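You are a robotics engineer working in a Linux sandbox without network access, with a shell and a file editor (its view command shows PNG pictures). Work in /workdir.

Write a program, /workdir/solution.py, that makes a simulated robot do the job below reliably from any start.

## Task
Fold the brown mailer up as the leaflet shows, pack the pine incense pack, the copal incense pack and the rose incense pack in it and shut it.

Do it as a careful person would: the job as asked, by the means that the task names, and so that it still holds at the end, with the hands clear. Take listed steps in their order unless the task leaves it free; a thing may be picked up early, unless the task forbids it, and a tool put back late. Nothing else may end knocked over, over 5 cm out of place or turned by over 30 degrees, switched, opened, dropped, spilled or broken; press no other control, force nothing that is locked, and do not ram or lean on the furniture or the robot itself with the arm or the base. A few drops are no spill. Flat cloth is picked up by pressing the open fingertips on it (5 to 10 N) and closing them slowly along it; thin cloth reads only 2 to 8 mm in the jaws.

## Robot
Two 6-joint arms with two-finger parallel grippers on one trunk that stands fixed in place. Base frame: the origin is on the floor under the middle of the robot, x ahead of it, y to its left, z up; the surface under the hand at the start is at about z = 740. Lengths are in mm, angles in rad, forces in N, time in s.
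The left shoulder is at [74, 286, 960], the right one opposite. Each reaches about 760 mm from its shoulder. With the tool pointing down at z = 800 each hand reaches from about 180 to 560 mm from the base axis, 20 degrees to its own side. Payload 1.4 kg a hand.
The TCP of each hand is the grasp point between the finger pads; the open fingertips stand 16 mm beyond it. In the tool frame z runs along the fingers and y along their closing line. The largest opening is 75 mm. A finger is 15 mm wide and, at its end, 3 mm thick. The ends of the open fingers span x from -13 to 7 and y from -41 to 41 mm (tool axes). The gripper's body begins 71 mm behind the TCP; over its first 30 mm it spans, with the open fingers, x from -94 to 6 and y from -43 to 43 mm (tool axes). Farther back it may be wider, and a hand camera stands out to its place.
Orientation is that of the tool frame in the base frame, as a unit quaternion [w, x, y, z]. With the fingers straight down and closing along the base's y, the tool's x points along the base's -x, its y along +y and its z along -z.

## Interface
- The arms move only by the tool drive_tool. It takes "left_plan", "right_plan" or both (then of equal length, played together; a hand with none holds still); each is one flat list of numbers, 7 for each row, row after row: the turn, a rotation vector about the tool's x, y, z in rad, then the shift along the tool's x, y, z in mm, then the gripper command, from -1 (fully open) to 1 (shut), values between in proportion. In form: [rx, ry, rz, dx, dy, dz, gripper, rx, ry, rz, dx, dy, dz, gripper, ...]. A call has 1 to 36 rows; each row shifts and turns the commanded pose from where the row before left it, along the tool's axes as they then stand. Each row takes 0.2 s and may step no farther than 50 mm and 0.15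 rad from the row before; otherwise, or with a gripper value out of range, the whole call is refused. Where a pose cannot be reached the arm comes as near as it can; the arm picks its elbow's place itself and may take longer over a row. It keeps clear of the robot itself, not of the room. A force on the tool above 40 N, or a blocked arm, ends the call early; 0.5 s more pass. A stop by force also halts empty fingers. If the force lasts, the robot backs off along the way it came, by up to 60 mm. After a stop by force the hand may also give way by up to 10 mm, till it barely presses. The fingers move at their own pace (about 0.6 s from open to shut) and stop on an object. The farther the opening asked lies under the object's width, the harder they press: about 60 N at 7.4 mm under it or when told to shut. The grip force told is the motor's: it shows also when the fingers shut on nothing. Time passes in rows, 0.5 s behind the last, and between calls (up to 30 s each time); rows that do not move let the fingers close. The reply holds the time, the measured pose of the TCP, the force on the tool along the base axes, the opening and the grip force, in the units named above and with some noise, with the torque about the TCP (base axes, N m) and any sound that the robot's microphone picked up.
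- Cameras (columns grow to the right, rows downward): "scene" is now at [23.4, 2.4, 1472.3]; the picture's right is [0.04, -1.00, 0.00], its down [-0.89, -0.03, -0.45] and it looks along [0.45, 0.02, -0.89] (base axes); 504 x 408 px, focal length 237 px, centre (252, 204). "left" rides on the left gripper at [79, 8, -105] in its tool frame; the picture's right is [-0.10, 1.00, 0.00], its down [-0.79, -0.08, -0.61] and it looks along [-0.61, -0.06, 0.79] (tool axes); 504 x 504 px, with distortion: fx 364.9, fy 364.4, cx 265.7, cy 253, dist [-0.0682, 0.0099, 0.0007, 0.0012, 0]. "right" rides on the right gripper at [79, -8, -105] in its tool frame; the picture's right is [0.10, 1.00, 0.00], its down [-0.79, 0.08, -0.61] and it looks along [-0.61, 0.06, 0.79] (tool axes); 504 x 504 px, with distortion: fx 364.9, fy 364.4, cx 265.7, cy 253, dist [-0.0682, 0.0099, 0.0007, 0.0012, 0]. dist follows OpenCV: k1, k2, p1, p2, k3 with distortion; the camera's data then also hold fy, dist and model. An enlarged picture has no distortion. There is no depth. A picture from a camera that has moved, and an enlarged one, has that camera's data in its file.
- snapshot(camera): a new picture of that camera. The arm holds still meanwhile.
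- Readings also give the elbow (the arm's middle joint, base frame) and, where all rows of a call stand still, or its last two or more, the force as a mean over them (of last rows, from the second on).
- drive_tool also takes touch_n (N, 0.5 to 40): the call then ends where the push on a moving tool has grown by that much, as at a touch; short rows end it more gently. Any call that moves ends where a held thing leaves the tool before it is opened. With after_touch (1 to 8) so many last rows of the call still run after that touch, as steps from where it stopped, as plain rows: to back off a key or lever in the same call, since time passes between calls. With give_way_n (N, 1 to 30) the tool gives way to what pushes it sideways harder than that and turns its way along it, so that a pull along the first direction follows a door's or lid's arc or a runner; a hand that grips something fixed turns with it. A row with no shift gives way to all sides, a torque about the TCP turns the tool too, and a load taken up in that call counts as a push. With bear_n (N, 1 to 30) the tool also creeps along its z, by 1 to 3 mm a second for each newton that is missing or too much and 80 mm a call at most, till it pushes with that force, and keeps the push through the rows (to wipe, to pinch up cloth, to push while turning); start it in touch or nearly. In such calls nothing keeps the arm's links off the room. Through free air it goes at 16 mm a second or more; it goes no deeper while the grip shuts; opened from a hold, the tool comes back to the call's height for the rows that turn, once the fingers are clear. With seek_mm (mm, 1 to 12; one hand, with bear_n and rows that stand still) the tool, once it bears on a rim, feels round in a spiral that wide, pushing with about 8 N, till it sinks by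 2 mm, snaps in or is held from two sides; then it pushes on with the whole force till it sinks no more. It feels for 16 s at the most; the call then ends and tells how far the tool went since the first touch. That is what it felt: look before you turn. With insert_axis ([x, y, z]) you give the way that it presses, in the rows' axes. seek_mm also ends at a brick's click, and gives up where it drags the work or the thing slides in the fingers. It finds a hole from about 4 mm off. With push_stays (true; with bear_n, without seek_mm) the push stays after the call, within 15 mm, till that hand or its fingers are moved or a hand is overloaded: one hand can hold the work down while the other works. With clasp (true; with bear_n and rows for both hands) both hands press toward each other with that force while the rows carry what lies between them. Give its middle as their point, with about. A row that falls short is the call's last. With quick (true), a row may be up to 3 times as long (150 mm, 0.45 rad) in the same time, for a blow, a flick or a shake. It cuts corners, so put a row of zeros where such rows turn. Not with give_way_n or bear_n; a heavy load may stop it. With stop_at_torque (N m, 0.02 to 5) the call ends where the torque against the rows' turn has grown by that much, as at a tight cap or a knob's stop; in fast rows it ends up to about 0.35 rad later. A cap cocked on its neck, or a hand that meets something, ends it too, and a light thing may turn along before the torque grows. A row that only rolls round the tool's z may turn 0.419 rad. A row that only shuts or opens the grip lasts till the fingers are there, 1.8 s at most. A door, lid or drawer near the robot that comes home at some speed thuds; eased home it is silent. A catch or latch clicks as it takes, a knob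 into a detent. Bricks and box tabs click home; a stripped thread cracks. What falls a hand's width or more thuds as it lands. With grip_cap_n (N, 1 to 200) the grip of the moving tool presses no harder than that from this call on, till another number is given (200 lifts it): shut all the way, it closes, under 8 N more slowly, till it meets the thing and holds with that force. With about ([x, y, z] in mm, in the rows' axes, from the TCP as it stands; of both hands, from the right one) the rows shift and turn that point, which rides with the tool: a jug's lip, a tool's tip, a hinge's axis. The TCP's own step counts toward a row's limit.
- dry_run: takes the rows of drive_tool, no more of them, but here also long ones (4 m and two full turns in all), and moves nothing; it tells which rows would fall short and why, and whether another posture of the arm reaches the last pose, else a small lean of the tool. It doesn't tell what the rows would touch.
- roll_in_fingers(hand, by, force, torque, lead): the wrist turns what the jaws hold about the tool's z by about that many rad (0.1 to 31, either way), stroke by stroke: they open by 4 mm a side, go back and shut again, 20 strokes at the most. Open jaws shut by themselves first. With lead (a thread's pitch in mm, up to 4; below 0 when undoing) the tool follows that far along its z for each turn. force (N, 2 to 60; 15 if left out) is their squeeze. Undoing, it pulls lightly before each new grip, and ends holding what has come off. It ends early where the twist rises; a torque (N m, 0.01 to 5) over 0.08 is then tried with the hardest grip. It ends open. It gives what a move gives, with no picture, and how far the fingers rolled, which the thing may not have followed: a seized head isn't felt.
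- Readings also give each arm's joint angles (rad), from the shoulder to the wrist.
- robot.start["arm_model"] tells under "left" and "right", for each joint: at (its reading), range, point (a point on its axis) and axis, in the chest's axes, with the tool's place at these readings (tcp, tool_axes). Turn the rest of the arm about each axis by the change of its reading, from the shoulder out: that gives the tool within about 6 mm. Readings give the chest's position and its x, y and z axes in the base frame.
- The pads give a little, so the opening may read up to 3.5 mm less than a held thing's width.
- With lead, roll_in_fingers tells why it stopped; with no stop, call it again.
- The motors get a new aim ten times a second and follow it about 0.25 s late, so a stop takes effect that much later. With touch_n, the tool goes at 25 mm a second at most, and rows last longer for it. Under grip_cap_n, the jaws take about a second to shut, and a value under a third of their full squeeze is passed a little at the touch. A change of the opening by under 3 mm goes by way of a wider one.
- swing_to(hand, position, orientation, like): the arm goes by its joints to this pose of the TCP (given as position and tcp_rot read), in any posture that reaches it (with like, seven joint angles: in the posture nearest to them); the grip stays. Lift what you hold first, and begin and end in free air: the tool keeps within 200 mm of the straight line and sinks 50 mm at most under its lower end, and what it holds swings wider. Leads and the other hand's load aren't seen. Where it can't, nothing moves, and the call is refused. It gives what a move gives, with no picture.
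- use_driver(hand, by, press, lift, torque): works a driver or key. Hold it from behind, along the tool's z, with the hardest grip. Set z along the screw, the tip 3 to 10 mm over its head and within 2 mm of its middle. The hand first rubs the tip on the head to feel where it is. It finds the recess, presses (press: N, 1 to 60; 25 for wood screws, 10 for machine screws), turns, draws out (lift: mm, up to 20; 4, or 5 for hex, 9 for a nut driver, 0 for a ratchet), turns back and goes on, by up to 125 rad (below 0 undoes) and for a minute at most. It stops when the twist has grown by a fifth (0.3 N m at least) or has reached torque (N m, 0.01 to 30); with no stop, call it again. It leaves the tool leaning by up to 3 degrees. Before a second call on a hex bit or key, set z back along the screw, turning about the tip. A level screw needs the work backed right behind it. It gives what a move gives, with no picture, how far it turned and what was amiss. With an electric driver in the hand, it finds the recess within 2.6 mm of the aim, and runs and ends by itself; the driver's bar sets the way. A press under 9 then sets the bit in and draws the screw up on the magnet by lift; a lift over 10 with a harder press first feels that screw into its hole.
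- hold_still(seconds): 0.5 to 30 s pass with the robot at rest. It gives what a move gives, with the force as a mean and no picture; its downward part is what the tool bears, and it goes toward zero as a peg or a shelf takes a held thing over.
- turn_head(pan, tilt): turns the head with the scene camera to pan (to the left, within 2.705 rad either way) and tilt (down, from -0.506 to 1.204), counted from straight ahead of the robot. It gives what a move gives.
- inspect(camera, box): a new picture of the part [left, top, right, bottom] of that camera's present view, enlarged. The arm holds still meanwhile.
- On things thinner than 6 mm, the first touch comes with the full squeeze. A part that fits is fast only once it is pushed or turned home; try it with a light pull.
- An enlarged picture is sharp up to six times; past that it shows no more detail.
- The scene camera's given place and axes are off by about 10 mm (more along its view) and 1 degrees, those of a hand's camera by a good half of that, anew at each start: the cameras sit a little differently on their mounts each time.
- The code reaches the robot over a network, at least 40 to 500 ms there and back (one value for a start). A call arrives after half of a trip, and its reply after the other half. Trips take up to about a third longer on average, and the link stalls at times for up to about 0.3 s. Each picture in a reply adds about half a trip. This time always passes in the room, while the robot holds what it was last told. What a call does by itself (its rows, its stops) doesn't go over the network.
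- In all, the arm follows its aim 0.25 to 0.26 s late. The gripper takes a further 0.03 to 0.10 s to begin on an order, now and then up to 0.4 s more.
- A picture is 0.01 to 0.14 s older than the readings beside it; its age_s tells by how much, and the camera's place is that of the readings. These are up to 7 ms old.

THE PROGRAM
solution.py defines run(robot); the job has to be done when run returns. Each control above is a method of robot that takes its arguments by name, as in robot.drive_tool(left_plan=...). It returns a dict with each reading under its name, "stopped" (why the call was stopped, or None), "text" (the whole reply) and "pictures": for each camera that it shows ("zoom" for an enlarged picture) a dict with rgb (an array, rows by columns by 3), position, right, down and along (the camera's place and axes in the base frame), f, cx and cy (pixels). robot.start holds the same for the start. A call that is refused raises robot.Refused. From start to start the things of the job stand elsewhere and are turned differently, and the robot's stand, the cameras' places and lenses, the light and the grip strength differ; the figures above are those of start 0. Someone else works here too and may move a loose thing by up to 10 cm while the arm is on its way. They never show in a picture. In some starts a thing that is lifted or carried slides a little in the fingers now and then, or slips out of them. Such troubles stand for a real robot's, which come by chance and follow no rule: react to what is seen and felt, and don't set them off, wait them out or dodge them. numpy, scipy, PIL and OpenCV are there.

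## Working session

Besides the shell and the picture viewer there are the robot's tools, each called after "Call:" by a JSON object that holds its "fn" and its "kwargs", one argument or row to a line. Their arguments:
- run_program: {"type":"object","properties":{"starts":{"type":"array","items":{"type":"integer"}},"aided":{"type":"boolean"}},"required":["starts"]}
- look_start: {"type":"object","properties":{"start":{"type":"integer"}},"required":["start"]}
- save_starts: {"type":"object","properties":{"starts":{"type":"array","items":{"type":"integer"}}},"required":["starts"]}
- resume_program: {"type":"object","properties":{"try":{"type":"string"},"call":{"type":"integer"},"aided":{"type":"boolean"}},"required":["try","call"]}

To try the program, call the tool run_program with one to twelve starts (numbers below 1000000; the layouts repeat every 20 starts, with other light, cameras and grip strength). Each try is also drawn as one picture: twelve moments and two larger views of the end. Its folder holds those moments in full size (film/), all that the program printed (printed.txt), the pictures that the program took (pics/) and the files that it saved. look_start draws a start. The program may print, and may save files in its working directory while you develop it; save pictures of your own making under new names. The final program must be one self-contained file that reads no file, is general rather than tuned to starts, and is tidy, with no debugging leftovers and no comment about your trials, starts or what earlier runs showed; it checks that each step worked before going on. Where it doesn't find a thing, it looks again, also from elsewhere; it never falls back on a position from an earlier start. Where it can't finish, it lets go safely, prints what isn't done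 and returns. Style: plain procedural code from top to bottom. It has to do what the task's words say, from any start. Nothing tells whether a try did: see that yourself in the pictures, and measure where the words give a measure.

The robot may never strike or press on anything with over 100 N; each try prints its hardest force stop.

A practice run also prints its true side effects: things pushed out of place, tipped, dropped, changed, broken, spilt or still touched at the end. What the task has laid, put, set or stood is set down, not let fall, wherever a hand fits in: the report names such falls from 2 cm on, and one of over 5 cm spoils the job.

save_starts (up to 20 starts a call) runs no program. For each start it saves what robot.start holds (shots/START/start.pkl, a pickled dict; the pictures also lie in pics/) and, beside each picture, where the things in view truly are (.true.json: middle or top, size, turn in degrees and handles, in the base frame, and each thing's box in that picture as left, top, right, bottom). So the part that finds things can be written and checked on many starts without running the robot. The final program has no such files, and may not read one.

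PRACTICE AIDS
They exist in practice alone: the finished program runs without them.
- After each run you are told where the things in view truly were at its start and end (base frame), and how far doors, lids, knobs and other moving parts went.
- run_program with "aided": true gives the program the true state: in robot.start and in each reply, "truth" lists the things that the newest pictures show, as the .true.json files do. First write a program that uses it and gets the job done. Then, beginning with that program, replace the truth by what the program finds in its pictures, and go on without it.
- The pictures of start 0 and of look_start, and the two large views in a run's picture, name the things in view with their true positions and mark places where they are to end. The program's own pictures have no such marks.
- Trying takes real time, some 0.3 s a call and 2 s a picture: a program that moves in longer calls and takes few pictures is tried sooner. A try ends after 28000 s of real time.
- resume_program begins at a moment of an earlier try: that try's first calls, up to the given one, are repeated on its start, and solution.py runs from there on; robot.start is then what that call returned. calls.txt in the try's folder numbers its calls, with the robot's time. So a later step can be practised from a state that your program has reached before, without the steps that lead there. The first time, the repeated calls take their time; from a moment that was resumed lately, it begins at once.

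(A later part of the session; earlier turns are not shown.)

View /workdir/runs/081_start226/film.png

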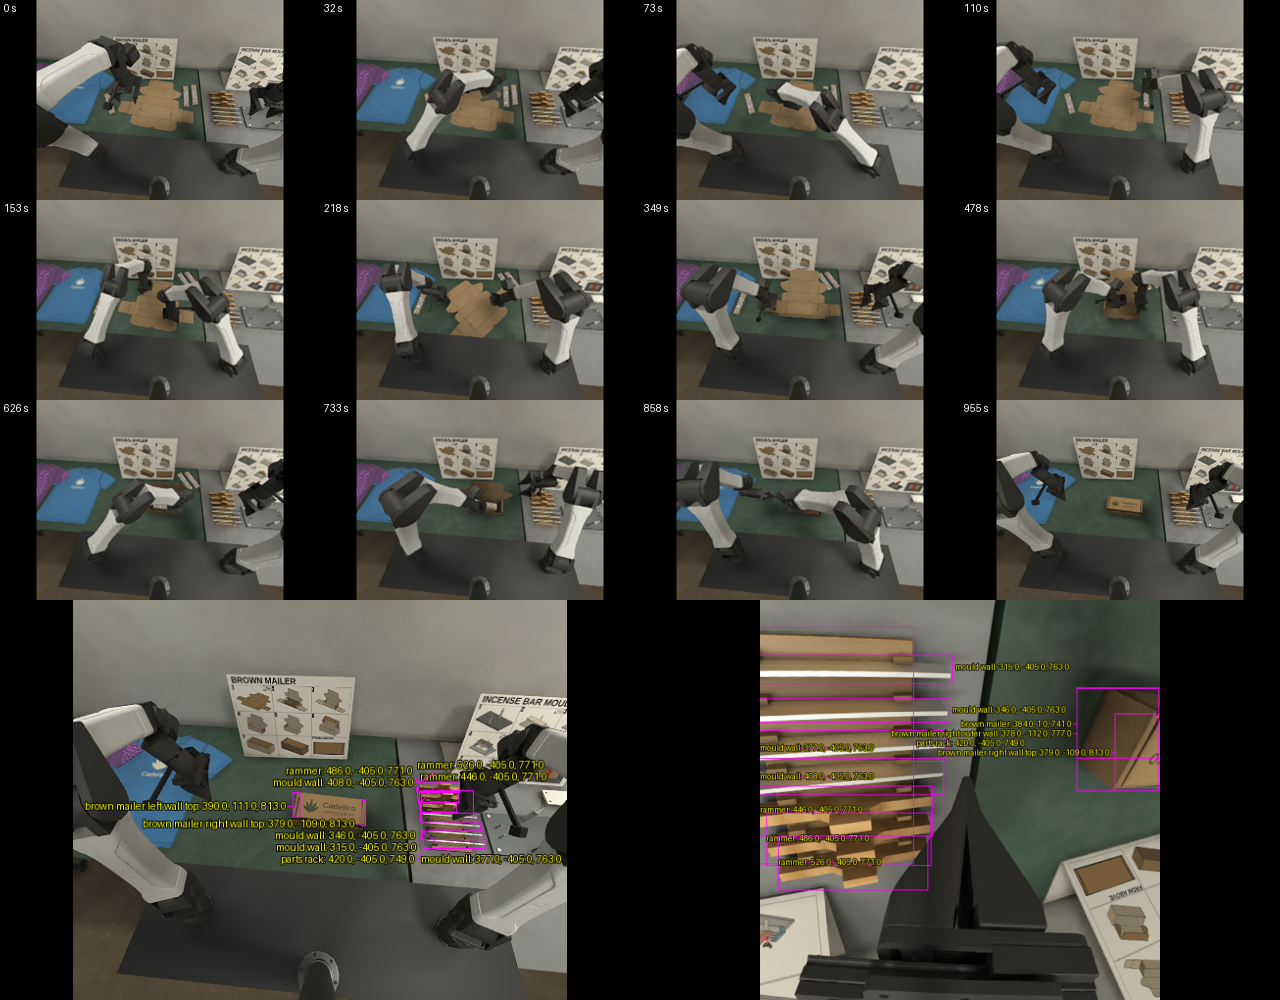

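```bash
cd /workdir && cat mk.sh && wc -l src/*.py && cat src/dev.py && cat src/e.py && grep -n "DEBUG\|PEEK\|CHECK\|STAGE\|KEEP\|ALARM" src/[a-z]_*.py | wc -l
```

```text
#!/bin/bash
cd /workdir; cat src/[a-z]_*.py src/dev.py $1 > solution.py; python3 -m py_compile solution.py
   141 src/a_math.py
   235 src/b_see.py
   295 src/c_arm.py
    83 src/d_cal.py
   143 src/dev.py
   162 src/e_track.py
   472 src/f_fold.py
   116 src/g_packsee.py
   231 src/h_pack.py
   174 src/i_shut.py
   261 src/j_job.py
  2313 total

import pickle, os
from PIL import Image
np.set_printoptions(precision=1, suppress=True, linewidth=200)
import builtins
def DEBUG(*a, **k):
    with open("debug.txt", "a") as f: builtins.print(*a, **k, file=f)
START = {}
def key_of(robot): return "%.1f_%.1f_%.1f" % tuple(robot.start["pictures"]["scene"]["position"])
def cached(robot):
    rig = new_rig(robot); import glob
    old, _ = pickle.load(open("/workdir/state/cal_" + key_of(robot) + ".pkl", "rb"))
    for k in ("cal", "scene", "box"): rig[k] = old[k]
    centre_on_arms(rig); RIG[0] = rig
    return rig
def resumed(robot, start, box, **folds):
    rig = new_rig(type("S", (), {"start": pickle.load(open("/workdir/shots/%d/start.pkl" % start, "rb"))}))
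    key = key_of(rig["robot"]); rig["robot"] = robot; rig["read"] = robot.hold_still(seconds=0.5)
    old, _ = pickle.load(open("/workdir/state/cal_" + key + ".pkl", "rb"))
    for k in ("cal", "scene", "box"): rig[k] = old[k]
    centre_on_arms(rig); RIG[0] = rig; rig["box"] = vec(*box); rig["folds"].update({k.replace("_", " "): v for k, v in folds.items()})
    for h in SIDE: restart_from_here(rig, h, rig["read"][h + "_opening"])
    return rig
LONG = {"front wall": "front", "back wall": "back", "lid": "lid", "tuck flap": "tuck"}
for _s in ("left", "right"):
    for _n, _k in (("front ear", "front ear"), ("back ear", "back ear"), ("outer wall", "outer"), ("wall top", "top"), ("inner wall", "inner"), ("lid wing", "wing")):
        LONG[_s + " " + _n] = _s + " " + _k
def take(rig, T):
    for n, t in T.items():
        if "now" in t and n[13:] in LONG: rig["folds"][LONG[n[13:]]] = t["now"]
def live(rig):
    T = {t["name"]: t for t in rig["read"].get("truth", [])}; m = T.get("brown mailer")
    return " ".join("%s=%.1f" % (SHORT[n[13:]], t["now"]) for n, t in sorted(T.items()) if "now" in t and n[13:] in SHORT and abs(t["now"]) > 0.6) + (" | %.0f %.0f %.0f yaw %.0f tilt %.0f" % (*m["centre"], m["yaw"], m["tilt"]) if m else "")
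def PEEK(rig, hand): DEBUG("      live", live(rig))
def learn(rig): take(rig, {t["name"]: t for t in rig["read"].get("truth", [])})
def focus(rig, at, half=120): truth(rig, "focus", at=at, half=half)
def sync(rig, tag=""):
    take(rig, truth(rig, "%s %.0fs" % (tag, rig["read"]["time"]), half=200))
    import json, glob; TRUE.append((tag, rig["box"].copy(), dict(rig["folds"]), rig["scene"].copy())); pickle.dump(TRUE, open("true.pkl", "wb"))
TRUE = []
def save(rig, name, **extra):
    pickle.dump(({k: v for k, v in rig.items() if k != "robot"}, extra), open(name + ".pkl", "wb"))
def load(robot, path):
    rig, extra = pickle.load(open("/workdir/runs/" + path + ".pkl", "rb"))
    rig["robot"] = robot; RIG[0] = rig; rig.setdefault("clicks", 0); rig.setdefault("packs", [])
    if "goal" not in rig: rig["goal"] = {h: park_pose(h) for h in SIDE}
    if "box" in extra: rig["box"] = extra["box"]
    return rig, extra
SHORT = {"front wall": "F", "back wall": "B", "lid": "LID", "tuck flap": "TUCK"}
for _s in ("left", "right"):
    for _n, _k in (("front ear", "fe"), ("back ear", "be"), ("outer wall", "o"), ("wall top", "t"), ("inner wall", "i"), ("lid wing", "w")):
        SHORT[_s + " " + _n] = _s[0].upper() + _k
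def truth(rig, tag="", cams=("scene",), at=None, half=260):
    T = {}
    for c in cams:
        if c == "scene":
            whole = shifted(rig["head"], rig["scene"])
            centre = in_room(rig["box"], (30, 0, 40) if at is None else at)
            x, y = project(whole, centre)
            w = half * whole["f"][0] / ((centre - whole["p"]) @ whole["R"][:, 2])
            r = rig["robot"].inspect(camera="scene", box=[int(x - w), int(y - 0.81 * w), int(x + w), int(y + 0.81 * w)])
        else:
            r = rig["robot"].snapshot(camera=c)
        for t in r.get("truth", []): T[t["name"]] = t
    o = " ".join("%s=%.1f" % (SHORT[n[13:]], t["now"]) for n, t in sorted(T.items()) if "now" in t and n[13:] in SHORT and abs(t["now"]) > 0.6)
    m = T.get("brown mailer")
    print(tag, "|", o, "|", "%.0f %.0f %.0f yaw %.0f tilt %.0f" % (*m["centre"], m["yaw"], m["tilt"]) if m else "")
    return T
def state(rig, h, tag=""):
    p, R = tip_pose(rig, h)
    DEBUG(tag, h, "aim", in_box(rig["box"], rig["goal"][h][0]), "at", in_box(rig["box"], p), "F", rig["read"][h + "_force"], "gap", rig["read"][h + "_opening"], rig["read"]["stopped"] or "", rig["read"].get("sound", ""))
def bp(rig, p, R, gap=0.0, F=(0, 0, 0)):
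    return in_room(rig["box"], p), rz(rig["box"][2]) @ R, gap, rz(rig["box"][2]) @ F
LOG = []
_drive = drive
STRICT = [True]
def drive(rig, *a, **k):
    try: _drive(rig, *a, **k)
    finally:
        known = ("time", "left_", "right_", "chest", "head", "left joints", "right joints", "stops so far")
        for line in rig["read"]["text"].split("\n"):
            if not line.startswith(known): DEBUG("   !! %.0fs" % rig["read"]["time"], line[:170])
def ALARM(rig):
    state(rig, "left"); state(rig, "right"); ALARMS.append(1)
    if len(ALARMS) > 4: raise Failed("too many stops")
ALARMS = []
STAGES = []
def STAGE(rig, what):
    STAGES.append((what, rig["read"]["time"])); DEBUG("== %s %.0fs call %d" % (what, rig["read"]["time"], rig["robot"].calls)); save(rig, "s%03d" % rig["robot"].calls)
def CHECK(rig):
    T = {t["name"]: t for t in rig["robot"].last_truth}; m = T.get("brown mailer")
    DEBUG("   true", live({"read": {"truth": rig["robot"].last_truth}}), "| mine", rig["box"])
    if m and m["tilt"] > 50: raise Failed("toppled")

def swing(rig, h, g): return travel(rig, **{h: g})
def fg(rig, p, R, gap, side, F=(0, 0, 0)):
    return bp(rig, vec(*p) - R @ (0, side * gap / 2, 0), R, gap, F)

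def fstate(rig, h, side, tag=""):
    p, R = tip_pose(rig, h); g = rig["goal"][h]
    print(tag, h[0], "aim", in_box(rig["box"], g[0] + g[1] @ (0, side * g[2] / 2, 0)), "at", in_box(rig["box"], p + R @ (0, side * g[2] / 2, 0)), "F", rig["read"][h + "_force"], "gap", rig["read"][h + "_opening"], rig["read"]["stopped"] or "", end=" ")


class Spy:
    def __init__(s, robot): s.r = robot; s.log = []; s.calls = 0; s.last_truth = []
    def __getattr__(s, n): return getattr(s.r, n)
    def inspect(s, **k):
        s.calls += 1; r = s.r.inspect(**k); s.last_truth = r.get("truth", []); return r
    def snapshot(s, **k):
        s.calls += 1; return s.r.snapshot(**k)
    def drive_tool(s, **k):
        s.calls += 1
        r = s.r.drive_tool(**k); rig = RIG[0]
        s.log.append((k, {n: v for n, v in r.items() if n not in ("pictures", "truth")}, dict(rig["aim"]), dict(rig["goal"]), rig.get("box"), live({"read": r}))); return r
RIG = [None]
_run, _new_rig = run, new_rig
def new_rig(robot):
    RIG[0] = _new_rig(robot); return RIG[0]
def WHERE(e):
    import traceback; return STAGES[-1:], [f.name + ":%d" % f.lineno for f in traceback.extract_tb(e.__traceback__)][1:7]
def run(robot):
    robot = Spy(robot)
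    try: main(robot)
    except Exception as e:
        import traceback; m = ("EXC", repr(e), STAGES[-1:], [f.name + ":%d" % f.lineno for f in traceback.extract_tb(e.__traceback__)][2:7]); print(*m); DEBUG(*m)
    pickle.dump(robot.log, open("log.pkl", "wb"))

def which(robot):
    import glob
    for f in glob.glob("/workdir/shots/*/start.pkl"):
        if np.allclose(pickle.load(open(f, "rb"))["pictures"]["scene"]["position"], robot.start["pictures"]["scene"]["position"]): return int(f.split("/")[-2])

KEPT = []
def KEEP(rig, view, unsure):
    KEPT.append((rig["read"]["time"], {k: view[k] for k in ("p", "R", "f", "c", "dist", "rgb", "hidden")}, rig["box"].copy(), dict(rig["folds"]), unsure, rig["robot"].last_truth)); pickle.dump(KEPT, open("kept.pkl", "wb"))

def resume_rig(robot, *paths):
    def far(path):
        old = pickle.load(open("/workdir/runs/" + path + ".pkl", "rb"))[0]["read"]
        return abs(old["time"] - robot.start["time"]) + sum(np.linalg.norm(np.array(old[h + "_position"]) - robot.start[h + "_position"]) for h in SIDE)
    path = min(paths, key=far); rig = load(robot, path)[0]; DEBUG("resumed", path, far(path)); robot.calls = int(path[-3:]) + 1
    rig["read"] = robot.hold_still(seconds=0.5); rig.setdefault("view", None)
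    return rigcat: src/e.py: No such file or directory
```

```bash
cd /workdir && cat src/i_shut.py src/j_job.py
```

```text
# ---------------------------------------------------------------- shutting the lid

def press_side(rig, side):
    """Shut fingertips press a side wall's top home again after the ears have lifted it."""
    def goal_at(press):
        return box_goal(rig, mirrored(side, (-8, 108.5, 74)), ry(-14) @ leaning(side, 3, 90, 90), 0.0, vec(0, 0, -press))

    travel(rig, **{side: lifted(goal_at(0), 90)})
    settle(rig, side)
    drive(rig, 70, pause=1, **{side: [goal_at(0), goal_at(26)]})
    DEBUG("   top", tip_in_box(rig, side), str(live(rig)).replace("t=", "top="))
    drive(rig, 200, **{side: [goal_at(0), moved(rig, side, goal_at(0), (-10, 10, 30)), moved(rig, side, goal_at(0), (-30, 120, 40))]})


def front_hold(rig, hand, middle, gap):
    """Jaws astride the upper half of the front wall; the hand leans away from the wings and the tuck flap."""
    return box_goal(rig, mirrored(hand, (middle, 45, 40)), ry(-8) @ leaning(hand, 26, 90, 90), gap)


def with_front_held(rig, hand, fold, *args):
    """One hand holds the tray by its front wall while the other folds a flap."""
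    over = front_hold(rig, hand, -54, 40.0)
    travel(rig, **{hand: above(over, 105)})
    settle(rig, hand)
    drive(rig, 130, **{hand: [over]})
    if not 1 < grip(rig, hand, 0.0) < 9:
        raise Stopped("the front wall isn't in the jaws")
    rig["hold"] = hand, front_hold(rig, hand, -53, 0.0), 10
    drive(rig, 100, **{hand: [holding(rig, NO_FORCE)]})
    fold(rig, *args)
    free = front_hold(rig, hand, -54, 22.0)
    drive(rig, 110, **{hand: [rig.pop("hold")[1], free, above(free, 88), moved(rig, hand, above(free, 110), (-30, 20, 0))]})


def pushed_forward(rig, angle):
    """The folds as a push on a flap that has turned by this angle takes the play out of the back wall."""
    share = np.clip(angle / 60, 0, 1)
    return dict(rig["folds"], back=rig["folds"]["back"] + share * (88 - rig["folds"]["back"]), lid=rig["folds"]["lid"] + 3 * share)


def fold_wing(rig, side):
    """One fingertip sweeps the wing round and the jaws pinch it towards the lid, so far that it stays square.

    Then they follow it back, the other fingertip behind the lid, since a wing that snaps back comes to rest too far out."""
    rest = rig["folds"][side + " wing"]

    def goal_at(angle, slack=75.0, clear=0.0, push=0.0):
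        out = 2.5 + clear + 1.5 * (cos(angle) > 0)
        ahead = CARD / 2 + 45 * sin(angle) - out * cos(angle)
        gap = np.clip(ahead + slack, 0, 75)
        spot = 170, 102 + 45 * cos(angle) + out * sin(angle), ahead - gap / 2
        tip = on_panel(pushed_forward(rig, 60 if push else angle - rest), "lid", mirrored(side, spot))
        return box_goal(rig, tip, leaning(side, 72, 90, 90), gap, vec(-push, 0, 0))

    start = moved(rig, side, goal_at(min(rest, 80), 80), (20, 0, 0))
    travel(rig, **{side: moved(rig, side, start, (0, 50, 0))})
    settle(rig, side)
    drive(rig, 110, **{side: [start]})
    drive(rig, 90, **{side: [goal_at(angle, 80, -3) for angle in np.arange(rest, 116, 19)] + [goal_at(130, 12)]}); PEEK(rig, 0)
    drive_held(rig, 50, side, [goal_at(146, 2, push=1), goal_at(165, 0, push=2)])
    grip(rig, side, 0.0, 25)
    DEBUG("   wing", in_box(rig["box"], rig["goal"][side][0]) - tip_in_box(rig, side), rig["read"][side + "_opening"], live(rig))
    drive_held(rig, 60, side, [goal_at(angle, 0, push=push) for angle, push in ((155, 2), (135, 2), (115, 1.5), (100, 0.5))], cap=200)
    DEBUG("   wing back", in_box(rig["box"], rig["goal"][side][0]) - tip_in_box(rig, side), rig["read"][side + "_opening"], live(rig))
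    drive(rig, 40, **{side: [goal_at(78, 6, push=0.1)]})
    drive(rig, 200, **{side: [moved(rig, side, rig["goal"][side], (0, 55, 0))]}); PEEK(rig, 0)
    rig["folds"][side + " wing"] = 88.0


def fold_tuck(rig, target=110):
    """Take the tuck flap by its side edge and turn it forwards, drawing the lid back meanwhile so that its crease doesn't give.

    Afterwards the lid takes the back wall upright again."""
    folds = rig["folds"]
    rest, after = folds["tuck"], max(folds["tuck"], set_after(target - 4))

    def goal_at(angle, back, lid=0.0, pull=0.0, gap=0.0, out=0):
        R, t = placing(dict(folds, back=back, lid=lid, tuck=angle), "tuck")
        axes = R @ rz(83 - out / 4) @ frame((-1, 0, 0), (0, 1, 0))
        return box_goal(rig, R @ (240, 72 + out, CARD / 2) + t, axes, gap, vec(pull, 0, 0))

    found = rest, folds["back"], folds["lid"]
    travel(rig, left=goal_at(*found, gap=56.0, out=90))
    drive(rig, 160, left=[goal_at(*found, gap=56.0, out=50)])
    settle(rig, "left")
    drive(rig, 110, left=[goal_at(*found, gap=56.0)])
    if not 1 < grip(rig, "left", 0.0) < 9:
        raise Stopped("the tuck flap isn't in the jaws")
    for angles in np.array_split(np.linspace(rest, target, 9), 3):
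        drive_held(rig, 80, "left", [goal_at(angle, 80, 0, 2.5 * angle / target) for angle in angles], pause=1)
        DEBUG("   tuck", in_box(rig["box"], rig["goal"]["left"][0]) - tip_in_box(rig, "left"), rig["read"]["left_opening"], live(rig))
    drive_held(rig, 120, "left", [goal_at(80, 80, 0, 1), goal_at(after, 82)])
    drive_held(rig, 60, "left", [goal_at(after, 91, 6, -2)], pause=1)
    DEBUG("   upright", in_box(rig["box"], rig["goal"]["left"][0]) - tip_in_box(rig, "left"), rig["read"]["left_opening"], live(rig))
    drive_held(rig, 60, "left", [goal_at(after, 91, 2)])
    grip(rig, "left", 30.0)
    drive(rig, 160, left=[goal_at(after, 91, 2, gap=30.0, out=60)]); PEEK(rig, 0)
    folds.update(tuck=after, back=90.0, lid=0.0)


def cradle_goal(rig, hand, lid, tuck, on_tuck, pitch, gap, backwards=0.0, press=0.0):
    """Jaws astride the ridge between lid and tuck flap, the near fingertip on the flap."""
    front = on_panel(dict(rig["folds"], back=90.0, lid=lid, tuck=tuck), "tuck", (210.6 + on_tuck, 0, 0))
    return box_goal(rig, front + ry(-pitch)[:, 0] * gap / 2, ry(-pitch) @ leaning(hand, 0, 90, 90), gap, vec(backwards, 0, -press))


def lid_goal(rig, hand, lid, pitch, press, gap):
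    """Open jaws whose far fingertip bears on the lid."""
    touch = on_panel(dict(rig["folds"], back=90.0, lid=lid), "lid", (178, 0, 0))
    return box_goal(rig, touch - ry(-pitch)[:, 0] * gap / 2, ry(-pitch) @ leaning(hand, 0, 90, 90), gap,
                    vec(-0.7 * cos(lid), 0, -1) * press)


# The way down: the folds of lid and tuck flap, the near fingertip's distance from their crease, the hand's lean,
# its opening and its push (backwards, downwards).
CRADLE = ((8, 66, 52, 18, 66, 0, 0), (14, 82, 53, 14, 66, 0, 1), (17, 98, 53, 14, 66, 0, 2.5), (20, 111, 52, 14.5, 49, 0.6, 4.5),
          (25, 116, 52, 18, 49, 0.8, 5), (31, 116, 52, 22, 49, 1, 5.2), (37, 116, 51, 26, 49, 1, 5.4), (43, 116, 50.5, 30, 49, 1.2, 5.6),
          (49, 116, 47, 33, 45, 1.2, 5.8), (55, 115, 44, 35, 45, 1, 5.8), (61, 113, 41, 35, 45, 0.5, 5.8))


def lower_lid(rig):
    """One hand's jaws bend the tuck flap in and bring the lid down, so that the flap goes in behind the front wall.

    What the soft arm lacks after a step is added to the next. If a wing stands out a little, the other hand guides it.
    Tells whether the hand got to the end of its way."""
    wings = {side: rig["folds"][side + " wing"] for side in SIDE}
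    guide = "right" if wings["right"] < min(wings["left"], 88) else "left"
    hand = OTHER[guide]

    def beside(out):
        return box_goal(rig, mirrored(guide, (14, out if wings[guide] < 88 else 190, 93)), leaning(guide, 68, 100, 90), 0.0)

    start = cradle_goal(rig, hand, 0, 42, 50, 22, 66.0)
    travel(rig, **{hand: lifted(start, 240), guide: beside(150)})
    drive(rig, 120, **{hand: [start], guide: [beside(125)]})
    settle(rig, hand, guide)
    settled, extra = rig["trim"][hand], np.zeros(3)
    for step in CRADLE:
        rig["trim"][hand] = settled + extra
        out = np.interp(step[0], (8, 14, 17, 20, 27, 36, 60), (116, 106, 102, 102, 104, 125, 190))
        drive(rig, 60, **{hand: [cradle_goal(rig, hand, *step)], guide: [beside(out)]})
        DEBUG("   cradle", step[:2], tip_in_box(rig, hand) - in_box(rig["box"], rig["goal"][hand][0]), rig["read"][hand + "_opening"], live(rig))
        if rig["read"][hand + "_opening"] > step[4] + 5.5:
            # The lid has slipped back and the flap's edge is caught in the jaws.
            rig["trim"][hand], caught = settled, (*tip_pose(rig, hand), 75.0, NO_FORCE)
            drive(rig, 100, **{hand: [caught, above(caught, 235)], guide: [beside(190)]})
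            return False
        if step[0] >= 20:
            extra = np.clip(extra + rig["goal"][hand][0] - tip_pose(rig, hand)[0], (-12, -4, -12), (12, 4, 12))
    for step in ((64, 20, 6, 45.0), (68, 4, 6, 61.0), (74, -4, 6, 75.0), (84, -6, 9, 75.0), (90, -6, 16, 75.0)):
        extra = extra * (0.5, 0.5, 1)
        rig["trim"][hand] = settled + extra
        drive(rig, 60, **{hand: [lid_goal(rig, hand, *step)]})
        DEBUG("   lid", step[0], tip_in_box(rig, hand) - in_box(rig["box"], rig["goal"][hand][0]), live(rig))
    drive(rig, 100, **{hand: [lifted(rig["goal"][hand], 130)]}); PEEK(rig, 0)
    return True


def press_front(rig):
    """The tuck flap has pushed the front wall out: one hand holds the lid down, the other pushes the wall upright again."""
    def pusher(u, force=0):
        return box_goal(rig, (u, -4, 56), leaning("right", 40, 160, 80), 0.0, vec(force, 0, -0.3 * force))

    hold_down(rig, "left", (8, 2), leaning("left", 25, 80, 90), 22, level=77)
    travel(rig, right=lifted(pusher(-80), 100))
    drive(rig, 140, right=[pusher(-76)])
    settle(rig, "right")
    drive_held(rig, 50, "right", [pusher(-58, 2), pusher(-51, 11)], pause=2)
    DEBUG("   front", tip_in_box(rig, "right"), tip_in_box(rig, "left"), live(rig))
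    drive_held(rig, 30, "right", [pusher(-58)])
    drive(rig, 160, right=[pusher(-80), lifted(pusher(-85), 110)])
    let_go(rig, 130); PEEK(rig, 0)


# ---------------------------------------------------------------- the job

def back_off(rig):
    """After a move that was cut short: open the hands a little, draw them back and up, the holding one last."""
    holder = rig.pop("hold", ("right",))[0]
    for hand in (OTHER[holder], holder):
        tip, R = tip_pose(rig, hand)
        gap = min(rig["read"][hand + "_opening"] + 18, 75.0)
        if tip[2] < TABLE + 150 or abs(in_box(rig["box"], tip)[1]) < 200:
            back = tip - 60 * R[:, 2], R, gap, NO_FORCE
            try:
                drive(rig, 100, 1, 200, **{hand: [(tip, R, gap, NO_FORCE), back, lifted(back, max(back[0][2] - TABLE, 110))]})
            except Stopped:
                pass
        restart_from_here(rig, hand, gap)


def attempt(rig, step, *args):
    """Do a step; if a move is cut short, back off. Gives what the step gives, or None."""
    try:
        return step(rig, *args)
    except Stopped as stop:
        DEBUG("STOPPED", step.__name__, stop); ALARM(rig)
        back_off(rig)


def review(rig, *unsure):
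    stand_aside(rig)
    locate(rig, *unsure)
    CHECK(rig)


def repeat(rig, what, done, unsure, step, *args):
    """Do a step and look at the mailer, until the step's purpose is seen to be met."""
    for _ in range(7):
        if done():
            return
        STAGE(rig, what)
        attempt(rig, step, *args)
        review(rig, *unsure)
    if not done():
        raise Failed(what + " didn't succeed")


def near(rig, place, within):
    return (abs(rig["box"] - place) < within).all()


def make_room(rig):
    """Lay the packs out of the blank's way; gives the y at which it is to be folded."""
    y, slack = None, 0
    for _ in range(9):
        view, packs = find_packs(rig, 3)
        if len(packs) < 3:
            raise Failed("not all three packs are seen")
        locate(rig)
        if y is not None and not any((oblong(place, *PACK[:2]) & working_room(rig["box"], y, slack + 4)[1]).any() for place in packs):
            return y
        plan = plan_room(rig, view, packs, slack)
        if plan is None:
            y, slack = None, slack + 12
            continue
        y, moves = plan
        DEBUG("   plan", y, slack, [spot for _, _, spot in moves])
        if not all(attempt(rig, move_pack, *move) for move in moves):
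            y = None
        elif not moves:
            return y
    raise Failed("the packs could not be laid aside")


def raise_back(rig, place):
    if rig["folds"]["back"] < 12 and not near(rig, place, (22, 35, 9)):
        slide(rig, place)
    elif rig["folds"]["back"] >= 12 or rig["folds"]["front"] > 12 or lift_front(rig):
        stand_aside(rig, "left")
        lift_back(rig)


def raise_front(rig):
    if rig["folds"]["front"] > 7 or lift_front(rig):
        stand_aside(rig)
        hold_down(rig, "left", (4, 6), leaning("left", 19, 25, 88), 23)
        if rig["folds"]["front"] < 35:
            push_front(rig, "right", 90)
        push_front(rig, "right", 113)
        let_go(rig)


def straighten(rig, place):
    take_front(rig, "right", -35)
    carry(rig, rig["box"] * (1, 1, 0), place)
    leave_front(rig)


def fold_side(rig, side):
    """The other hand holds the floor down while this one turns the ears in and rolls the side wall over them."""
    ears = [side + " back ear", side + " front ear"]
    hold_down(rig, *{"left": ("right", (15, -20), leaning("right", 29, 98, 108)), "right": ("left", (0, 25), leaning("left", 28, 95, 95))}[side])
    for _ in range(3):
        for ear in ears:
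            if rig["folds"][ear] < 42:
                push_ear(rig, side, ear.split()[1], 105)
        stand_aside(rig, side)
        locate(rig, *ears, "front"); CHECK(rig)
        if min(rig["folds"][ear] for ear in ears) >= 42:
            locked = roll_side(rig, side)
            let_go(rig)
            return locked
    let_go(rig)


def fold_walls(rig):
    y = make_room(rig)
    folds, aslant, straight = rig["folds"], vec(ASLANT[0], y, ASLANT[1]), vec(STRAIGHT, y, 0)
    repeat(rig, "sliding the blank into reach", lambda: near(rig, aslant, (12, 20, 5)), (), slide, aslant)
    repeat(rig, "raising the back wall", lambda: folds["back"] > 48, ("front", "back"), raise_back, aslant)
    repeat(rig, "raising the front wall", lambda: folds["front"] > 48, ("front", "back"), raise_front)
    repeat(rig, "turning the blank straight", lambda: near(rig, straight, (9, 20, 5)), ("front", "back"), straighten, straight)
    for side in ("right", "left"):
        repeat(rig, "raising the %s side" % side, lambda: folds[side + " inner"] > 10, (), lift_strip, side)
    for side in SIDE:
        STAGE(rig, "folding the %s side" % side)
        if not attempt(rig, fold_side, side):
            raise Failed("the %s side wall didn't lock" % side)
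        review(rig, "front", "back")


def square_walls(rig):
    if rig["box"][2] < 40 or rig["folds"]["back"] < 62:
        square_front(rig)
        carry(rig, vec(350, 0, 50))
        prop_lid(rig)
        leave_front(rig)
    take_front(rig, "right")
    carry(rig, TURNED)
    square_back(rig)
    leave_front(rig)


def turn_back(rig):
    """The left hand takes the tray by its front wall, from over the lid if need be, and turns the wall towards the robot."""
    if rig["box"][2] > 30:
        travel(rig, left=over_lid(rig, 150, 28.0))
        drive(rig, 220, left=[over_lid(rig, -25, 28.0)])
    take_front(rig, "left")
    carry(rig, PACKING)
    leave_front(rig)


def keep_in_reach(rig, within=(20, 25, 9)):
    repeat(rig, "turning the tray back", lambda: near(rig, PACKING, within), (), turn_back)


def square_tray(rig):
    repeat(rig, "squaring the walls", lambda: rig["folds"]["back"] > 82, (), square_walls)
    keep_in_reach(rig, (14, 20, 7))


def pack_all(rig):
    packed = 0
    for _ in range(9):
        STAGE(rig, "pack %d" % packed)
        view, packs = find_packs(rig, 3 - packed)
        locate(rig); CHECK(rig)
        if not near(rig, PACKING, (30, 40, 12)):
            keep_in_reach(rig)
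            continue
        if len(packs) < 3 - packed:
            packed = max(packed, packs_in_tray(rig))
        if len(packs) < 3 - packed:
            raise Failed("a pack isn't seen")
        if packed < 3:
            place = next_pack(view, packs)
            hand = hand_for(rig, place)
            lean = lean_for(hand, place)
            if lean is None:
                raise Failed("a pack lies out of reach")
            if attempt(rig, pick_pack, hand, place, lean) and attempt(rig, put_pack, hand, place, lean, packed):
                packed += 1
        if packed == 3:
            return
    raise Failed("a pack could not be put in")


def bend_flaps(rig):
    folds = rig["folds"]
    review(rig)
    keep_in_reach(rig)
    STAGE(rig, "tops")
    for side in ("right", "left"):
        attempt(rig, press_side, side)
    review(rig)
    for side in ("right", "left"):
        repeat(rig, "folding the %s wing" % side, lambda: folds[side + " wing"] > 83, (side + " wing",),
               with_front_held, OTHER[side], fold_wing, side)
    repeat(rig, "folding the tuck flap", lambda: folds["tuck"] > 35, ("tuck",), with_front_held, "right", fold_tuck)


def lid_is_down(rig):
    """Look whether the lid lies on the tray."""
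    box, folds = rig["box"], rig["folds"]
    try:
        folds.update(back=90.0, lid=88.0, tuck=90.0)
        review(rig, "lid", "tuck")
        if 55 < folds["lid"] < 98 and near(rig, box, (28, 28, 10)):
            folds.update(lid=88.0, tuck=90.0)
            return True
    except Failed:
        pass
    rig["box"] = box
    return False


def shut_lid(rig):
    for _ in range(4):
        STAGE(rig, "lowering the lid")
        if attempt(rig, lower_lid) is not False and lid_is_down(rig):
            break
        rig["folds"].update(back=90.0, lid=10.0, tuck=70.0)
        review(rig, "lid", "tuck")
        if rig["folds"]["lid"] > 55:
            break
        if rig["folds"]["lid"] > 24 or not near(rig, PACKING, (90, 90, 20)):
            raise Failed("the tuck flap didn't go in behind the front wall")
        locate(rig, "left wing", "right wing")
    else:
        raise Failed("the lid didn't come down")
    for presses, upright in enumerate((90, 82, 80, 77)):
        seen = lid_in(rig["view"], rig["box"])
        STAGE(rig, "front %s" % seen)
        if seen is None or seen["lid"] < 74:
            raise Failed("the tuck flap didn't go in behind the front wall")
        if seen["lid"] > 87 and seen["front"] > upright:
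            return
        if presses < 3:
            attempt(rig, press_front)
            for side in SIDE:
                attempt(rig, press_side, side)
            review(rig)
    raise Failed("the lid doesn't stay shut")


JOB = (("measuring the blank", survey), ("folding the walls", fold_walls), ("squaring the tray", square_tray),
       ("packing the incense", pack_all), ("folding the wings and the tuck flap", bend_flaps), ("shutting the lid", shut_lid))


def run(robot):
    rig = new_rig(robot)
    for k, (_, stage) in enumerate(JOB):
        try:
            stage(rig)
        except (Failed, robot.Refused) as trouble:
            DEBUG("FAILED", trouble, WHERE(trouble))
            print("Stopped:", trouble)
            print("Not done:", ", ".join(what for what, _ in JOB[k:]))
            back_off(rig)
            return
    print("The mailer is folded, packed and shut.")
```

```bash
cd /workdir && cat src/c_arm.py && grep -n "def lid_in" -A32 src/e_track.py
```

```text
# ---------------------------------------------------------------- where the arms truly are
# An arm's calibration: joint offsets [0:6], sag of joints 2 to 5 [6:10], turn [10:13] and shift [13:16]
# of its foot, turn [16:19] and shift [19:22] of its camera on the mount.

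CALIBRATION_SPREAD = np.r_[[0.05] * 6, 0.003, 0.004, 0.015, 0.015, 0.01, 0.01, 0.03, 20, 20, 5, [0.012] * 3, [6] * 3]
FINGER_CORNER = vec(6.0, 1.5, 15.5)


def camera_mount(hand):
    s = SIDE[hand]
    along = unit((-0.609, -0.0595 * s, 0.791))
    right = unit(np.cross((0, 0, -1), along) * (1, 1, 0))
    return vec(79, 8 * s, -105), np.c_[right, np.cross(along, right), along]


def joint_errors(hand, cal, q):
    return cal[:6] + np.r_[0, cal[6:10] * weight_torques(hand, q)[1:5], 0]


def true_pose(hand, cal, p, R):
    """The TCP's true pose for a pose as the motors read it."""
    q = joints_for(hand, p, R)
    p, R = tool_at(hand, q + joint_errors(hand, cal, q))
    foot = rot(cal[10:13])
    return foot @ (p - shoulder(hand)) + shoulder(hand) + cal[13:16], foot @ R


def motor_pose(hand, cal, p, R):
    """The pose to command so that the TCP truly is at p, R."""
    foot = rot(cal[10:13])
    q = joints_for(hand, foot.T @ (p - shoulder(hand) - cal[13:16]) + shoulder(hand), foot.T @ R)
    return tool_at(hand, q - joint_errors(hand, cal, q - joint_errors(hand, cal, q)))


def true_mount(hand, cal):
    place, axes = camera_mount(hand)
    return place + cal[19:22], rot(cal[16:19]) @ axes


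def true_view(hand, cal, view):
    """A hand camera's view with the camera where it truly is."""
    place, axes = camera_mount(hand)
    R = view["R"] @ axes.T
    R = rot(rotvec(R))
    p, R = true_pose(hand, cal, view["p"] - R @ place, R)
    place, axes = true_mount(hand, cal)
    return dict(view, p=p + R @ place, R=R @ axes)


def fingertip_pixels(views):
    """The two open fingertips, from pictures that show them before changing backgrounds."""
    bright = np.percentile([v["rgb"][..., 0] for v in views], 85, axis=0).astype(np.float32)
    ground = np.percentile(bright[120:260, 150:380], 70)
    level = (ground + np.median(bright[bright < 0.55 * ground])) / 2
    tips = []
    for left, right in ((90, 265), (275, 470)):
        dark = cv2.resize(bright[:, left:right], None, fx=4, fy=4, interpolation=cv2.INTER_CUBIC) < level
        _, labels = cv2.connectedComponents(dark.astype(np.uint8))
        rows, columns = np.nonzero(labels == np.bincount(labels[1000:][dark[1000:]]).argmax())
        top = rows.min()
        tips.append(((columns[(rows >= top + 6) & (rows <= top + 12)].mean() + 0.5) / 4 + left - 0.5, top / 4 - 0.5))
    return np.array(tips)


def sighting(view, box, edges, x):
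    """A camera pose measured on the blank, with the weights that its accuracy deserves."""
    seen = shifted(view, x)
    steps = np.diag([1e-4] * 3 + [0.03] * 3)
    base = edge_misses(seen, box, edges)
    slope = np.array([(edge_misses(shifted(seen, s), box, edges) - base) / s.max() for s in steps]).T
    spread = np.linalg.inv(slope.T @ slope / 0.6 ** 2) + np.diag([0.002] * 3 + [0.6] * 3) ** 2
    return seen["p"], seen["R"], np.linalg.cholesky(np.linalg.inv(spread)).T


def fit_arm(hand, cal, sightings, tips=None):
    """Calibration that explains the sightings [(view as read, place, axes, weights)] and the fingertips."""
    corners = np.array([FINGER_CORNER * (1, s, 1) + (0, 37.5 * s, 0) for s in (-1, 1)])

    def misses(cal):
        out = [cal / CALIBRATION_SPREAD]
        for view, p, R, weights in sightings:
            model = true_view(hand, cal, view)
            out.append(weights @ np.r_[rotvec(model["R"] @ R.T), model["p"] - p])
        if tips is not None:
            p, R = true_mount(hand, cal)
            out.append((project(dict(sightings[0][0], p=p, R=R), corners) - tips).ravel() / 0.4)
        return np.concatenate(out)

    fit = least_squares(misses, cal, x_scale=CALIBRATION_SPREAD, loss="soft_l1", f_scale=2.5, max_nfev=15)
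    return fit.x, fit.fun[22:]


# ---------------------------------------------------------------- moving
# A goal for a hand is (fingertip point, tool axes, opening, force that the tips exert), truly, in the room.

ROW_TIME = 0.2
JOINT_STIFFNESS = vec(80, 80, 80, 13, 13, 13)
NO_FORCE = np.zeros(3)


class Failed(Exception):
    """A step that could not be done."""


class Stopped(Failed):
    """A move that the robot has cut short."""


def new_rig(robot):
    rig = {"robot": robot, "read": robot.start, "head": view_of(robot.start["pictures"]["scene"]),
           "scene": np.zeros(6), "cal": {h: np.zeros(22) for h in SIDE}, "goal": {}, "aim": {}, "trim": {},
           "box": vec(300, 0, 0), "folds": dict(FLAT), "clicks": 0, "packs": []}
    for hand in SIDE:
        restart_from_here(rig, hand, 75.0)
    return rig


def read_pose(rig, hand):
    w, x, y, z = rig["read"][hand + "_tcp_rot"]
    return np.array(rig["read"][hand + "_position"], float), Rotation.from_quat((x, y, z, w)).as_matrix()


def tip_pose(rig, hand):
    """Where the fingertips are now."""
    p, R = true_pose(hand, rig["cal"][hand], *read_pose(rig, hand))
    return p + R @ TIP, R


def restart_from_here(rig, hand, gap):
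    rig["aim"][hand], rig["trim"][hand] = read_pose(rig, hand), np.zeros(3)
    rig["goal"][hand] = (*tip_pose(rig, hand), gap, NO_FORCE)


def command_for(rig, hand, goal):
    """The pose to command for a goal: the soft joints are led ahead by what the force bends them."""
    tip, R, _, force = goal
    p, R = motor_pose(hand, rig["cal"][hand], tip - R @ TIP, R)
    if not force.any():
        return p, R
    q = joints_for(hand, p, R)
    torque = [np.cross(p + R @ TIP - t - L @ point, force) @ L @ axis / 1000
              for (L, t), point, axis in zip(links_at(hand, q), JOINT_POINT, JOINT_AXIS)]
    return tool_at(hand, q + torque / JOINT_STIFFNESS)


def between(a, b, share):
    return (a[0] + (b[0] - a[0]) * share, a[1] @ rot(rotvec(a[1].T @ b[1]) * share),
            a[2] + (b[2] - a[2]) * share, a[3] + (b[3] - a[3]) * share)


def rows_needed(a, b, speed):
    way = np.linalg.norm(b[0] - a[0]) + 3 * np.linalg.norm(b[3] - a[3])
    return max(1, int(np.ceil(max(way / min(speed * ROW_TIME, 42),
                                  np.linalg.norm(rotvec(a[1].T @ b[1])) / min(speed / 700, 0.135),
                                  abs(b[2] - a[2]) / min(speed * ROW_TIME * 2, 25)) - 1e-6)))


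def within_reach(hand, p, R):
    """A pose that the joints allow: the fingertips stay where they are asked, the hand leans if it must."""
    q, low, high = joints_for(hand, p, R), np.maximum(JOINT_LOW, (-9, -9, 0.3, -9, -9, -9)) + 0.02, JOINT_HIGH - 0.02
    if ((q >= low) & (q <= high)).all():
        return p, R

    def misses(q):
        at, axes = tool_at(hand, q)
        return np.r_[at + axes @ TIP - p - R @ TIP, 25 * rotvec(axes @ R.T)]

    return tool_at(hand, least_squares(misses, np.clip(q, low + 1e-3, high - 1e-3), bounds=(low, high), max_nfev=20).x)


def aim_for(rig, hand, goal):
    p, R = command_for(rig, hand, goal)
    return *within_reach(hand, p + rig["trim"][hand], R), goal[2], NO_FORCE


def reachable(hand, goal, margin=0.1, clear=16):
    return reach_margin(hand, goal[0] - goal[1] @ TIP, goal[1]) > margin and room_margin(*goal[:2]) > clear


def plan_for(rig, hand, steps):
    rows = []
    for goal, (p, R, gap, _) in steps:
        p0, R0 = rig["aim"][hand]
        rows += [*rotvec(R0.T @ R), *R0.T @ (p - p0), np.clip(1 - gap / 37.5, -1, 1)]
        rig["aim"][hand], rig["goal"][hand] = (p, R), goal
    return [float(x) for x in rows]


def steps_for(rig, speed, paths):
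    """Each hand's path cut into rows: the goal and the pose to command for it."""
    steps = {hand: [(rig["goal"][hand], (*rig["aim"][hand], rig["goal"][hand][2], NO_FORCE))] for hand in paths}
    for k in range(max(len(path) for path in paths.values())):
        legs = {hand: (steps[hand][-1][0], path[min(k, len(path) - 1)]) for hand, path in paths.items()}
        count = max(rows_needed(a, b, speed) for a, b in legs.values())
        for i in range(count):
            goals = {hand: between(a, b, (i + 1) / count) for hand, (a, b) in legs.items()}
            aims = {hand: (steps[hand][-1][1], aim_for(rig, hand, goal)) for hand, goal in goals.items()}
            parts = int(max(max(np.linalg.norm(b[0] - a[0]) / 49, np.linalg.norm(rotvec(a[1].T @ b[1])) / 0.148)
                            for a, b in aims.values())) + 1
            for hand, (a, b) in aims.items():
                steps[hand] += [(goals[hand], between(a, b, (j + 1) / parts)) for j in range(parts)]
    return {hand: rows[1:] for hand, rows in steps.items()}


def drive(rig, speed=120.0, pause=0, cap=None, again=True, **paths):
    """Lead one or both hands through lists of goals, in step, at no more than speed (mm/s).

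    After one stop by force, which a brisk touch can cause, or one row that falls a little short, the rest of the way is tried."""
    steps = {hand: rows + rows[-1:] * pause for hand, rows in steps_for(rig, speed, paths).items()}
    count = min(len(rows) for rows in steps.values())
    for first in range(0, count, 36):
        plans = {hand + "_plan": plan_for(rig, hand, rows[first:first + 36]) for hand, rows in steps.items()}
        rig["read"] = rig["robot"].drive_tool(**plans, **({"grip_cap_n": cap} if cap else {}))
        rig["clicks"] += "heard: click" in rig["read"]["text"]
        stop = rig["read"]["stopped"] or "".join(re.findall("out of reach.*", rig["read"]["text"]))
        if stop:
            row = re.search(r"row (\d+)", stop)
            done = min(first + int(row.group(1)) if row else count, count) - 1
            rest = {hand: [rig["goal"][hand]] for hand in SIDE}
            for hand, rows in steps.items():
                rig["goal"][hand], rig["aim"][hand] = rows[done][0], rows[done][1][:2]
                rest[hand] = [goal for goal, _ in rows[done:]]
            if rig["read"]["stopped"]:
                for hand in paths if "left the tool" in stop else SIDE:
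                    trim = rig["trim"][hand]
                    restart_from_here(rig, hand, rig["goal"][hand][2])
                    rig["trim"][hand] = trim
            if "left the tool" in stop:
                return drive(rig, speed, again=again, **{hand: rest[hand] for hand in paths})
            if again and "passed its limit" in stop:
                return drive(rig, speed / 2, pause, cap, False, **rest)
            short = re.search(r"short by ([\d.]+) mm and ([\d.]+) rad", stop)
            if again and short and float(short.group(1)) < 8 and float(short.group(2)) < 0.08:
                return drive(rig, speed, pause, cap, False, **{hand: rest[hand][1:] or rest[hand] for hand in paths})
            raise Stopped(stop)


def grip(rig, hand, gap, cap=200):
    """Move the fingers alone, pressing no harder than cap (N); gives the opening."""
    tip, R, _, force = rig["goal"][hand]
    rig["goal"][hand] = tip, R, gap, force
    drive(rig, cap=cap, pause=1, **{hand: [rig["goal"][hand]]})
    return rig["read"][hand + "_opening"]


def regain_aim(rig, hand):
    """A stop by force sets the robot's commanded pose anew, at times without a word; in free air the reading shows it."""
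    aim, read = (*rig["aim"][hand], 0, 0), (*read_pose(rig, hand), 0, 0)
    if np.linalg.norm(aim[0] - read[0]) < 20 and np.linalg.norm(rotvec(aim[1].T @ read[1])) < 0.042:
        return False
    DEBUG("   astray", hand, aim[0] - read[0], 1000 * rotvec(aim[1].T @ read[1]))
    rig["aim"][hand] = between(aim, read, 0.8)[:2]
    return True


def travel(rig, speed=220.0, pause=0, **goals):
    """A long way through free air: the tips go straight, the wrists turn as their joints allow."""
    paths = {}
    for hand, goal in goals.items():
        a, b = (joints_for(hand, g[0] - g[1] @ TIP, g[1]) for g in (rig["goal"][hand], goal))
        steps = [between(rig["goal"][hand], goal, share) + (share,) for share in (1 / 3, 2 / 3)]
        paths[hand] = [(p, tool_at(hand, a + (b - a) * share)[1], gap, NO_FORCE) for p, _, gap, _, share in steps] + [goal]
        rig["trim"][hand] = np.zeros(3)
    drive(rig, speed, pause, **paths)
    astray = {hand: [goal] for hand, goal in goals.items() if regain_aim(rig, hand)}
    if astray:
        drive(rig, speed / 2, pause, **astray)


def settle(rig, *hands):
    """In free air: take up most of what the soft joints leave between goal and reading."""
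    for hand in hands:
        rig["trim"][hand] = rig["trim"][hand] + 0.6 * np.clip(rig["goal"][hand][0] - tip_pose(rig, hand)[0], -12, 12)
    drive(rig, **{hand: [rig["goal"][hand]] for hand in hands})


def look(rig, hand):
    return true_view(hand, rig["cal"][hand], view_of(rig["robot"].snapshot(camera=hand)["pictures"][hand]))


def look_down(rig, centre, half_width):
    """An enlarged view from the head of the place around a point."""
    whole = shifted(rig["head"], rig["scene"])
    x, y = project(whole, np.asarray(centre, float))
    w = half_width * whole["f"][0] / ((centre - whole["p"]) @ whole["R"][:, 2])
    w = min(w, 250)
    x, y = np.clip(x, w, 504 - w), np.clip(y, 0.81 * w, 408 - 0.81 * w)
    reply = rig["robot"].inspect(camera="scene", box=[int(x - w), int(y - 0.81 * w), int(x + w), int(y + 0.81 * w)])
    return shifted(view_of(reply["pictures"]["zoom"]), rig["scene"])


def park_pose(hand, wider=0):
    return vec(290 - wider, (430 + wider) * SIDE[hand], 960), rz(-30 * SIDE[hand]) @ DOWN, 75.0, NO_FORCE

149:def lid_in(view, box):
150-    """The folds of lid and front wall, by the shade past the lid's ridge and by the wall's corrugated rim.
151-
152-    None if the rim is hidden, as it is unless the tuck flap is behind it."""
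153-    def along_edge(name, x, angles):
154-        flat = np.array([(x, v, 0) for v in (*range(-85, -15), *range(15, 85))], float)
155-        return np.array([sample(view["light"], project(view, in_room(box, on_panel(dict(FLAT, **{"back": 90, name: a}), name, flat))), 0)
156-                         for a in angles])
157-
158-    rims = along_edge("front", -118.5, range(68, 94))
159-    rough = np.median(abs(rims[:, 2:] - rims[:, :-2]), 1)
160-    level = np.percentile(along_edge("lid", 210.6, range(48, 96)), 70, 1)
161-    if rough.max() > 6 * np.median(rough):
162-        return {"front": 67.0 + rough.argmax(), "lid": 49.0 + np.r_[level[:-3] - level[3:] > 0.14, True].argmax()}
```

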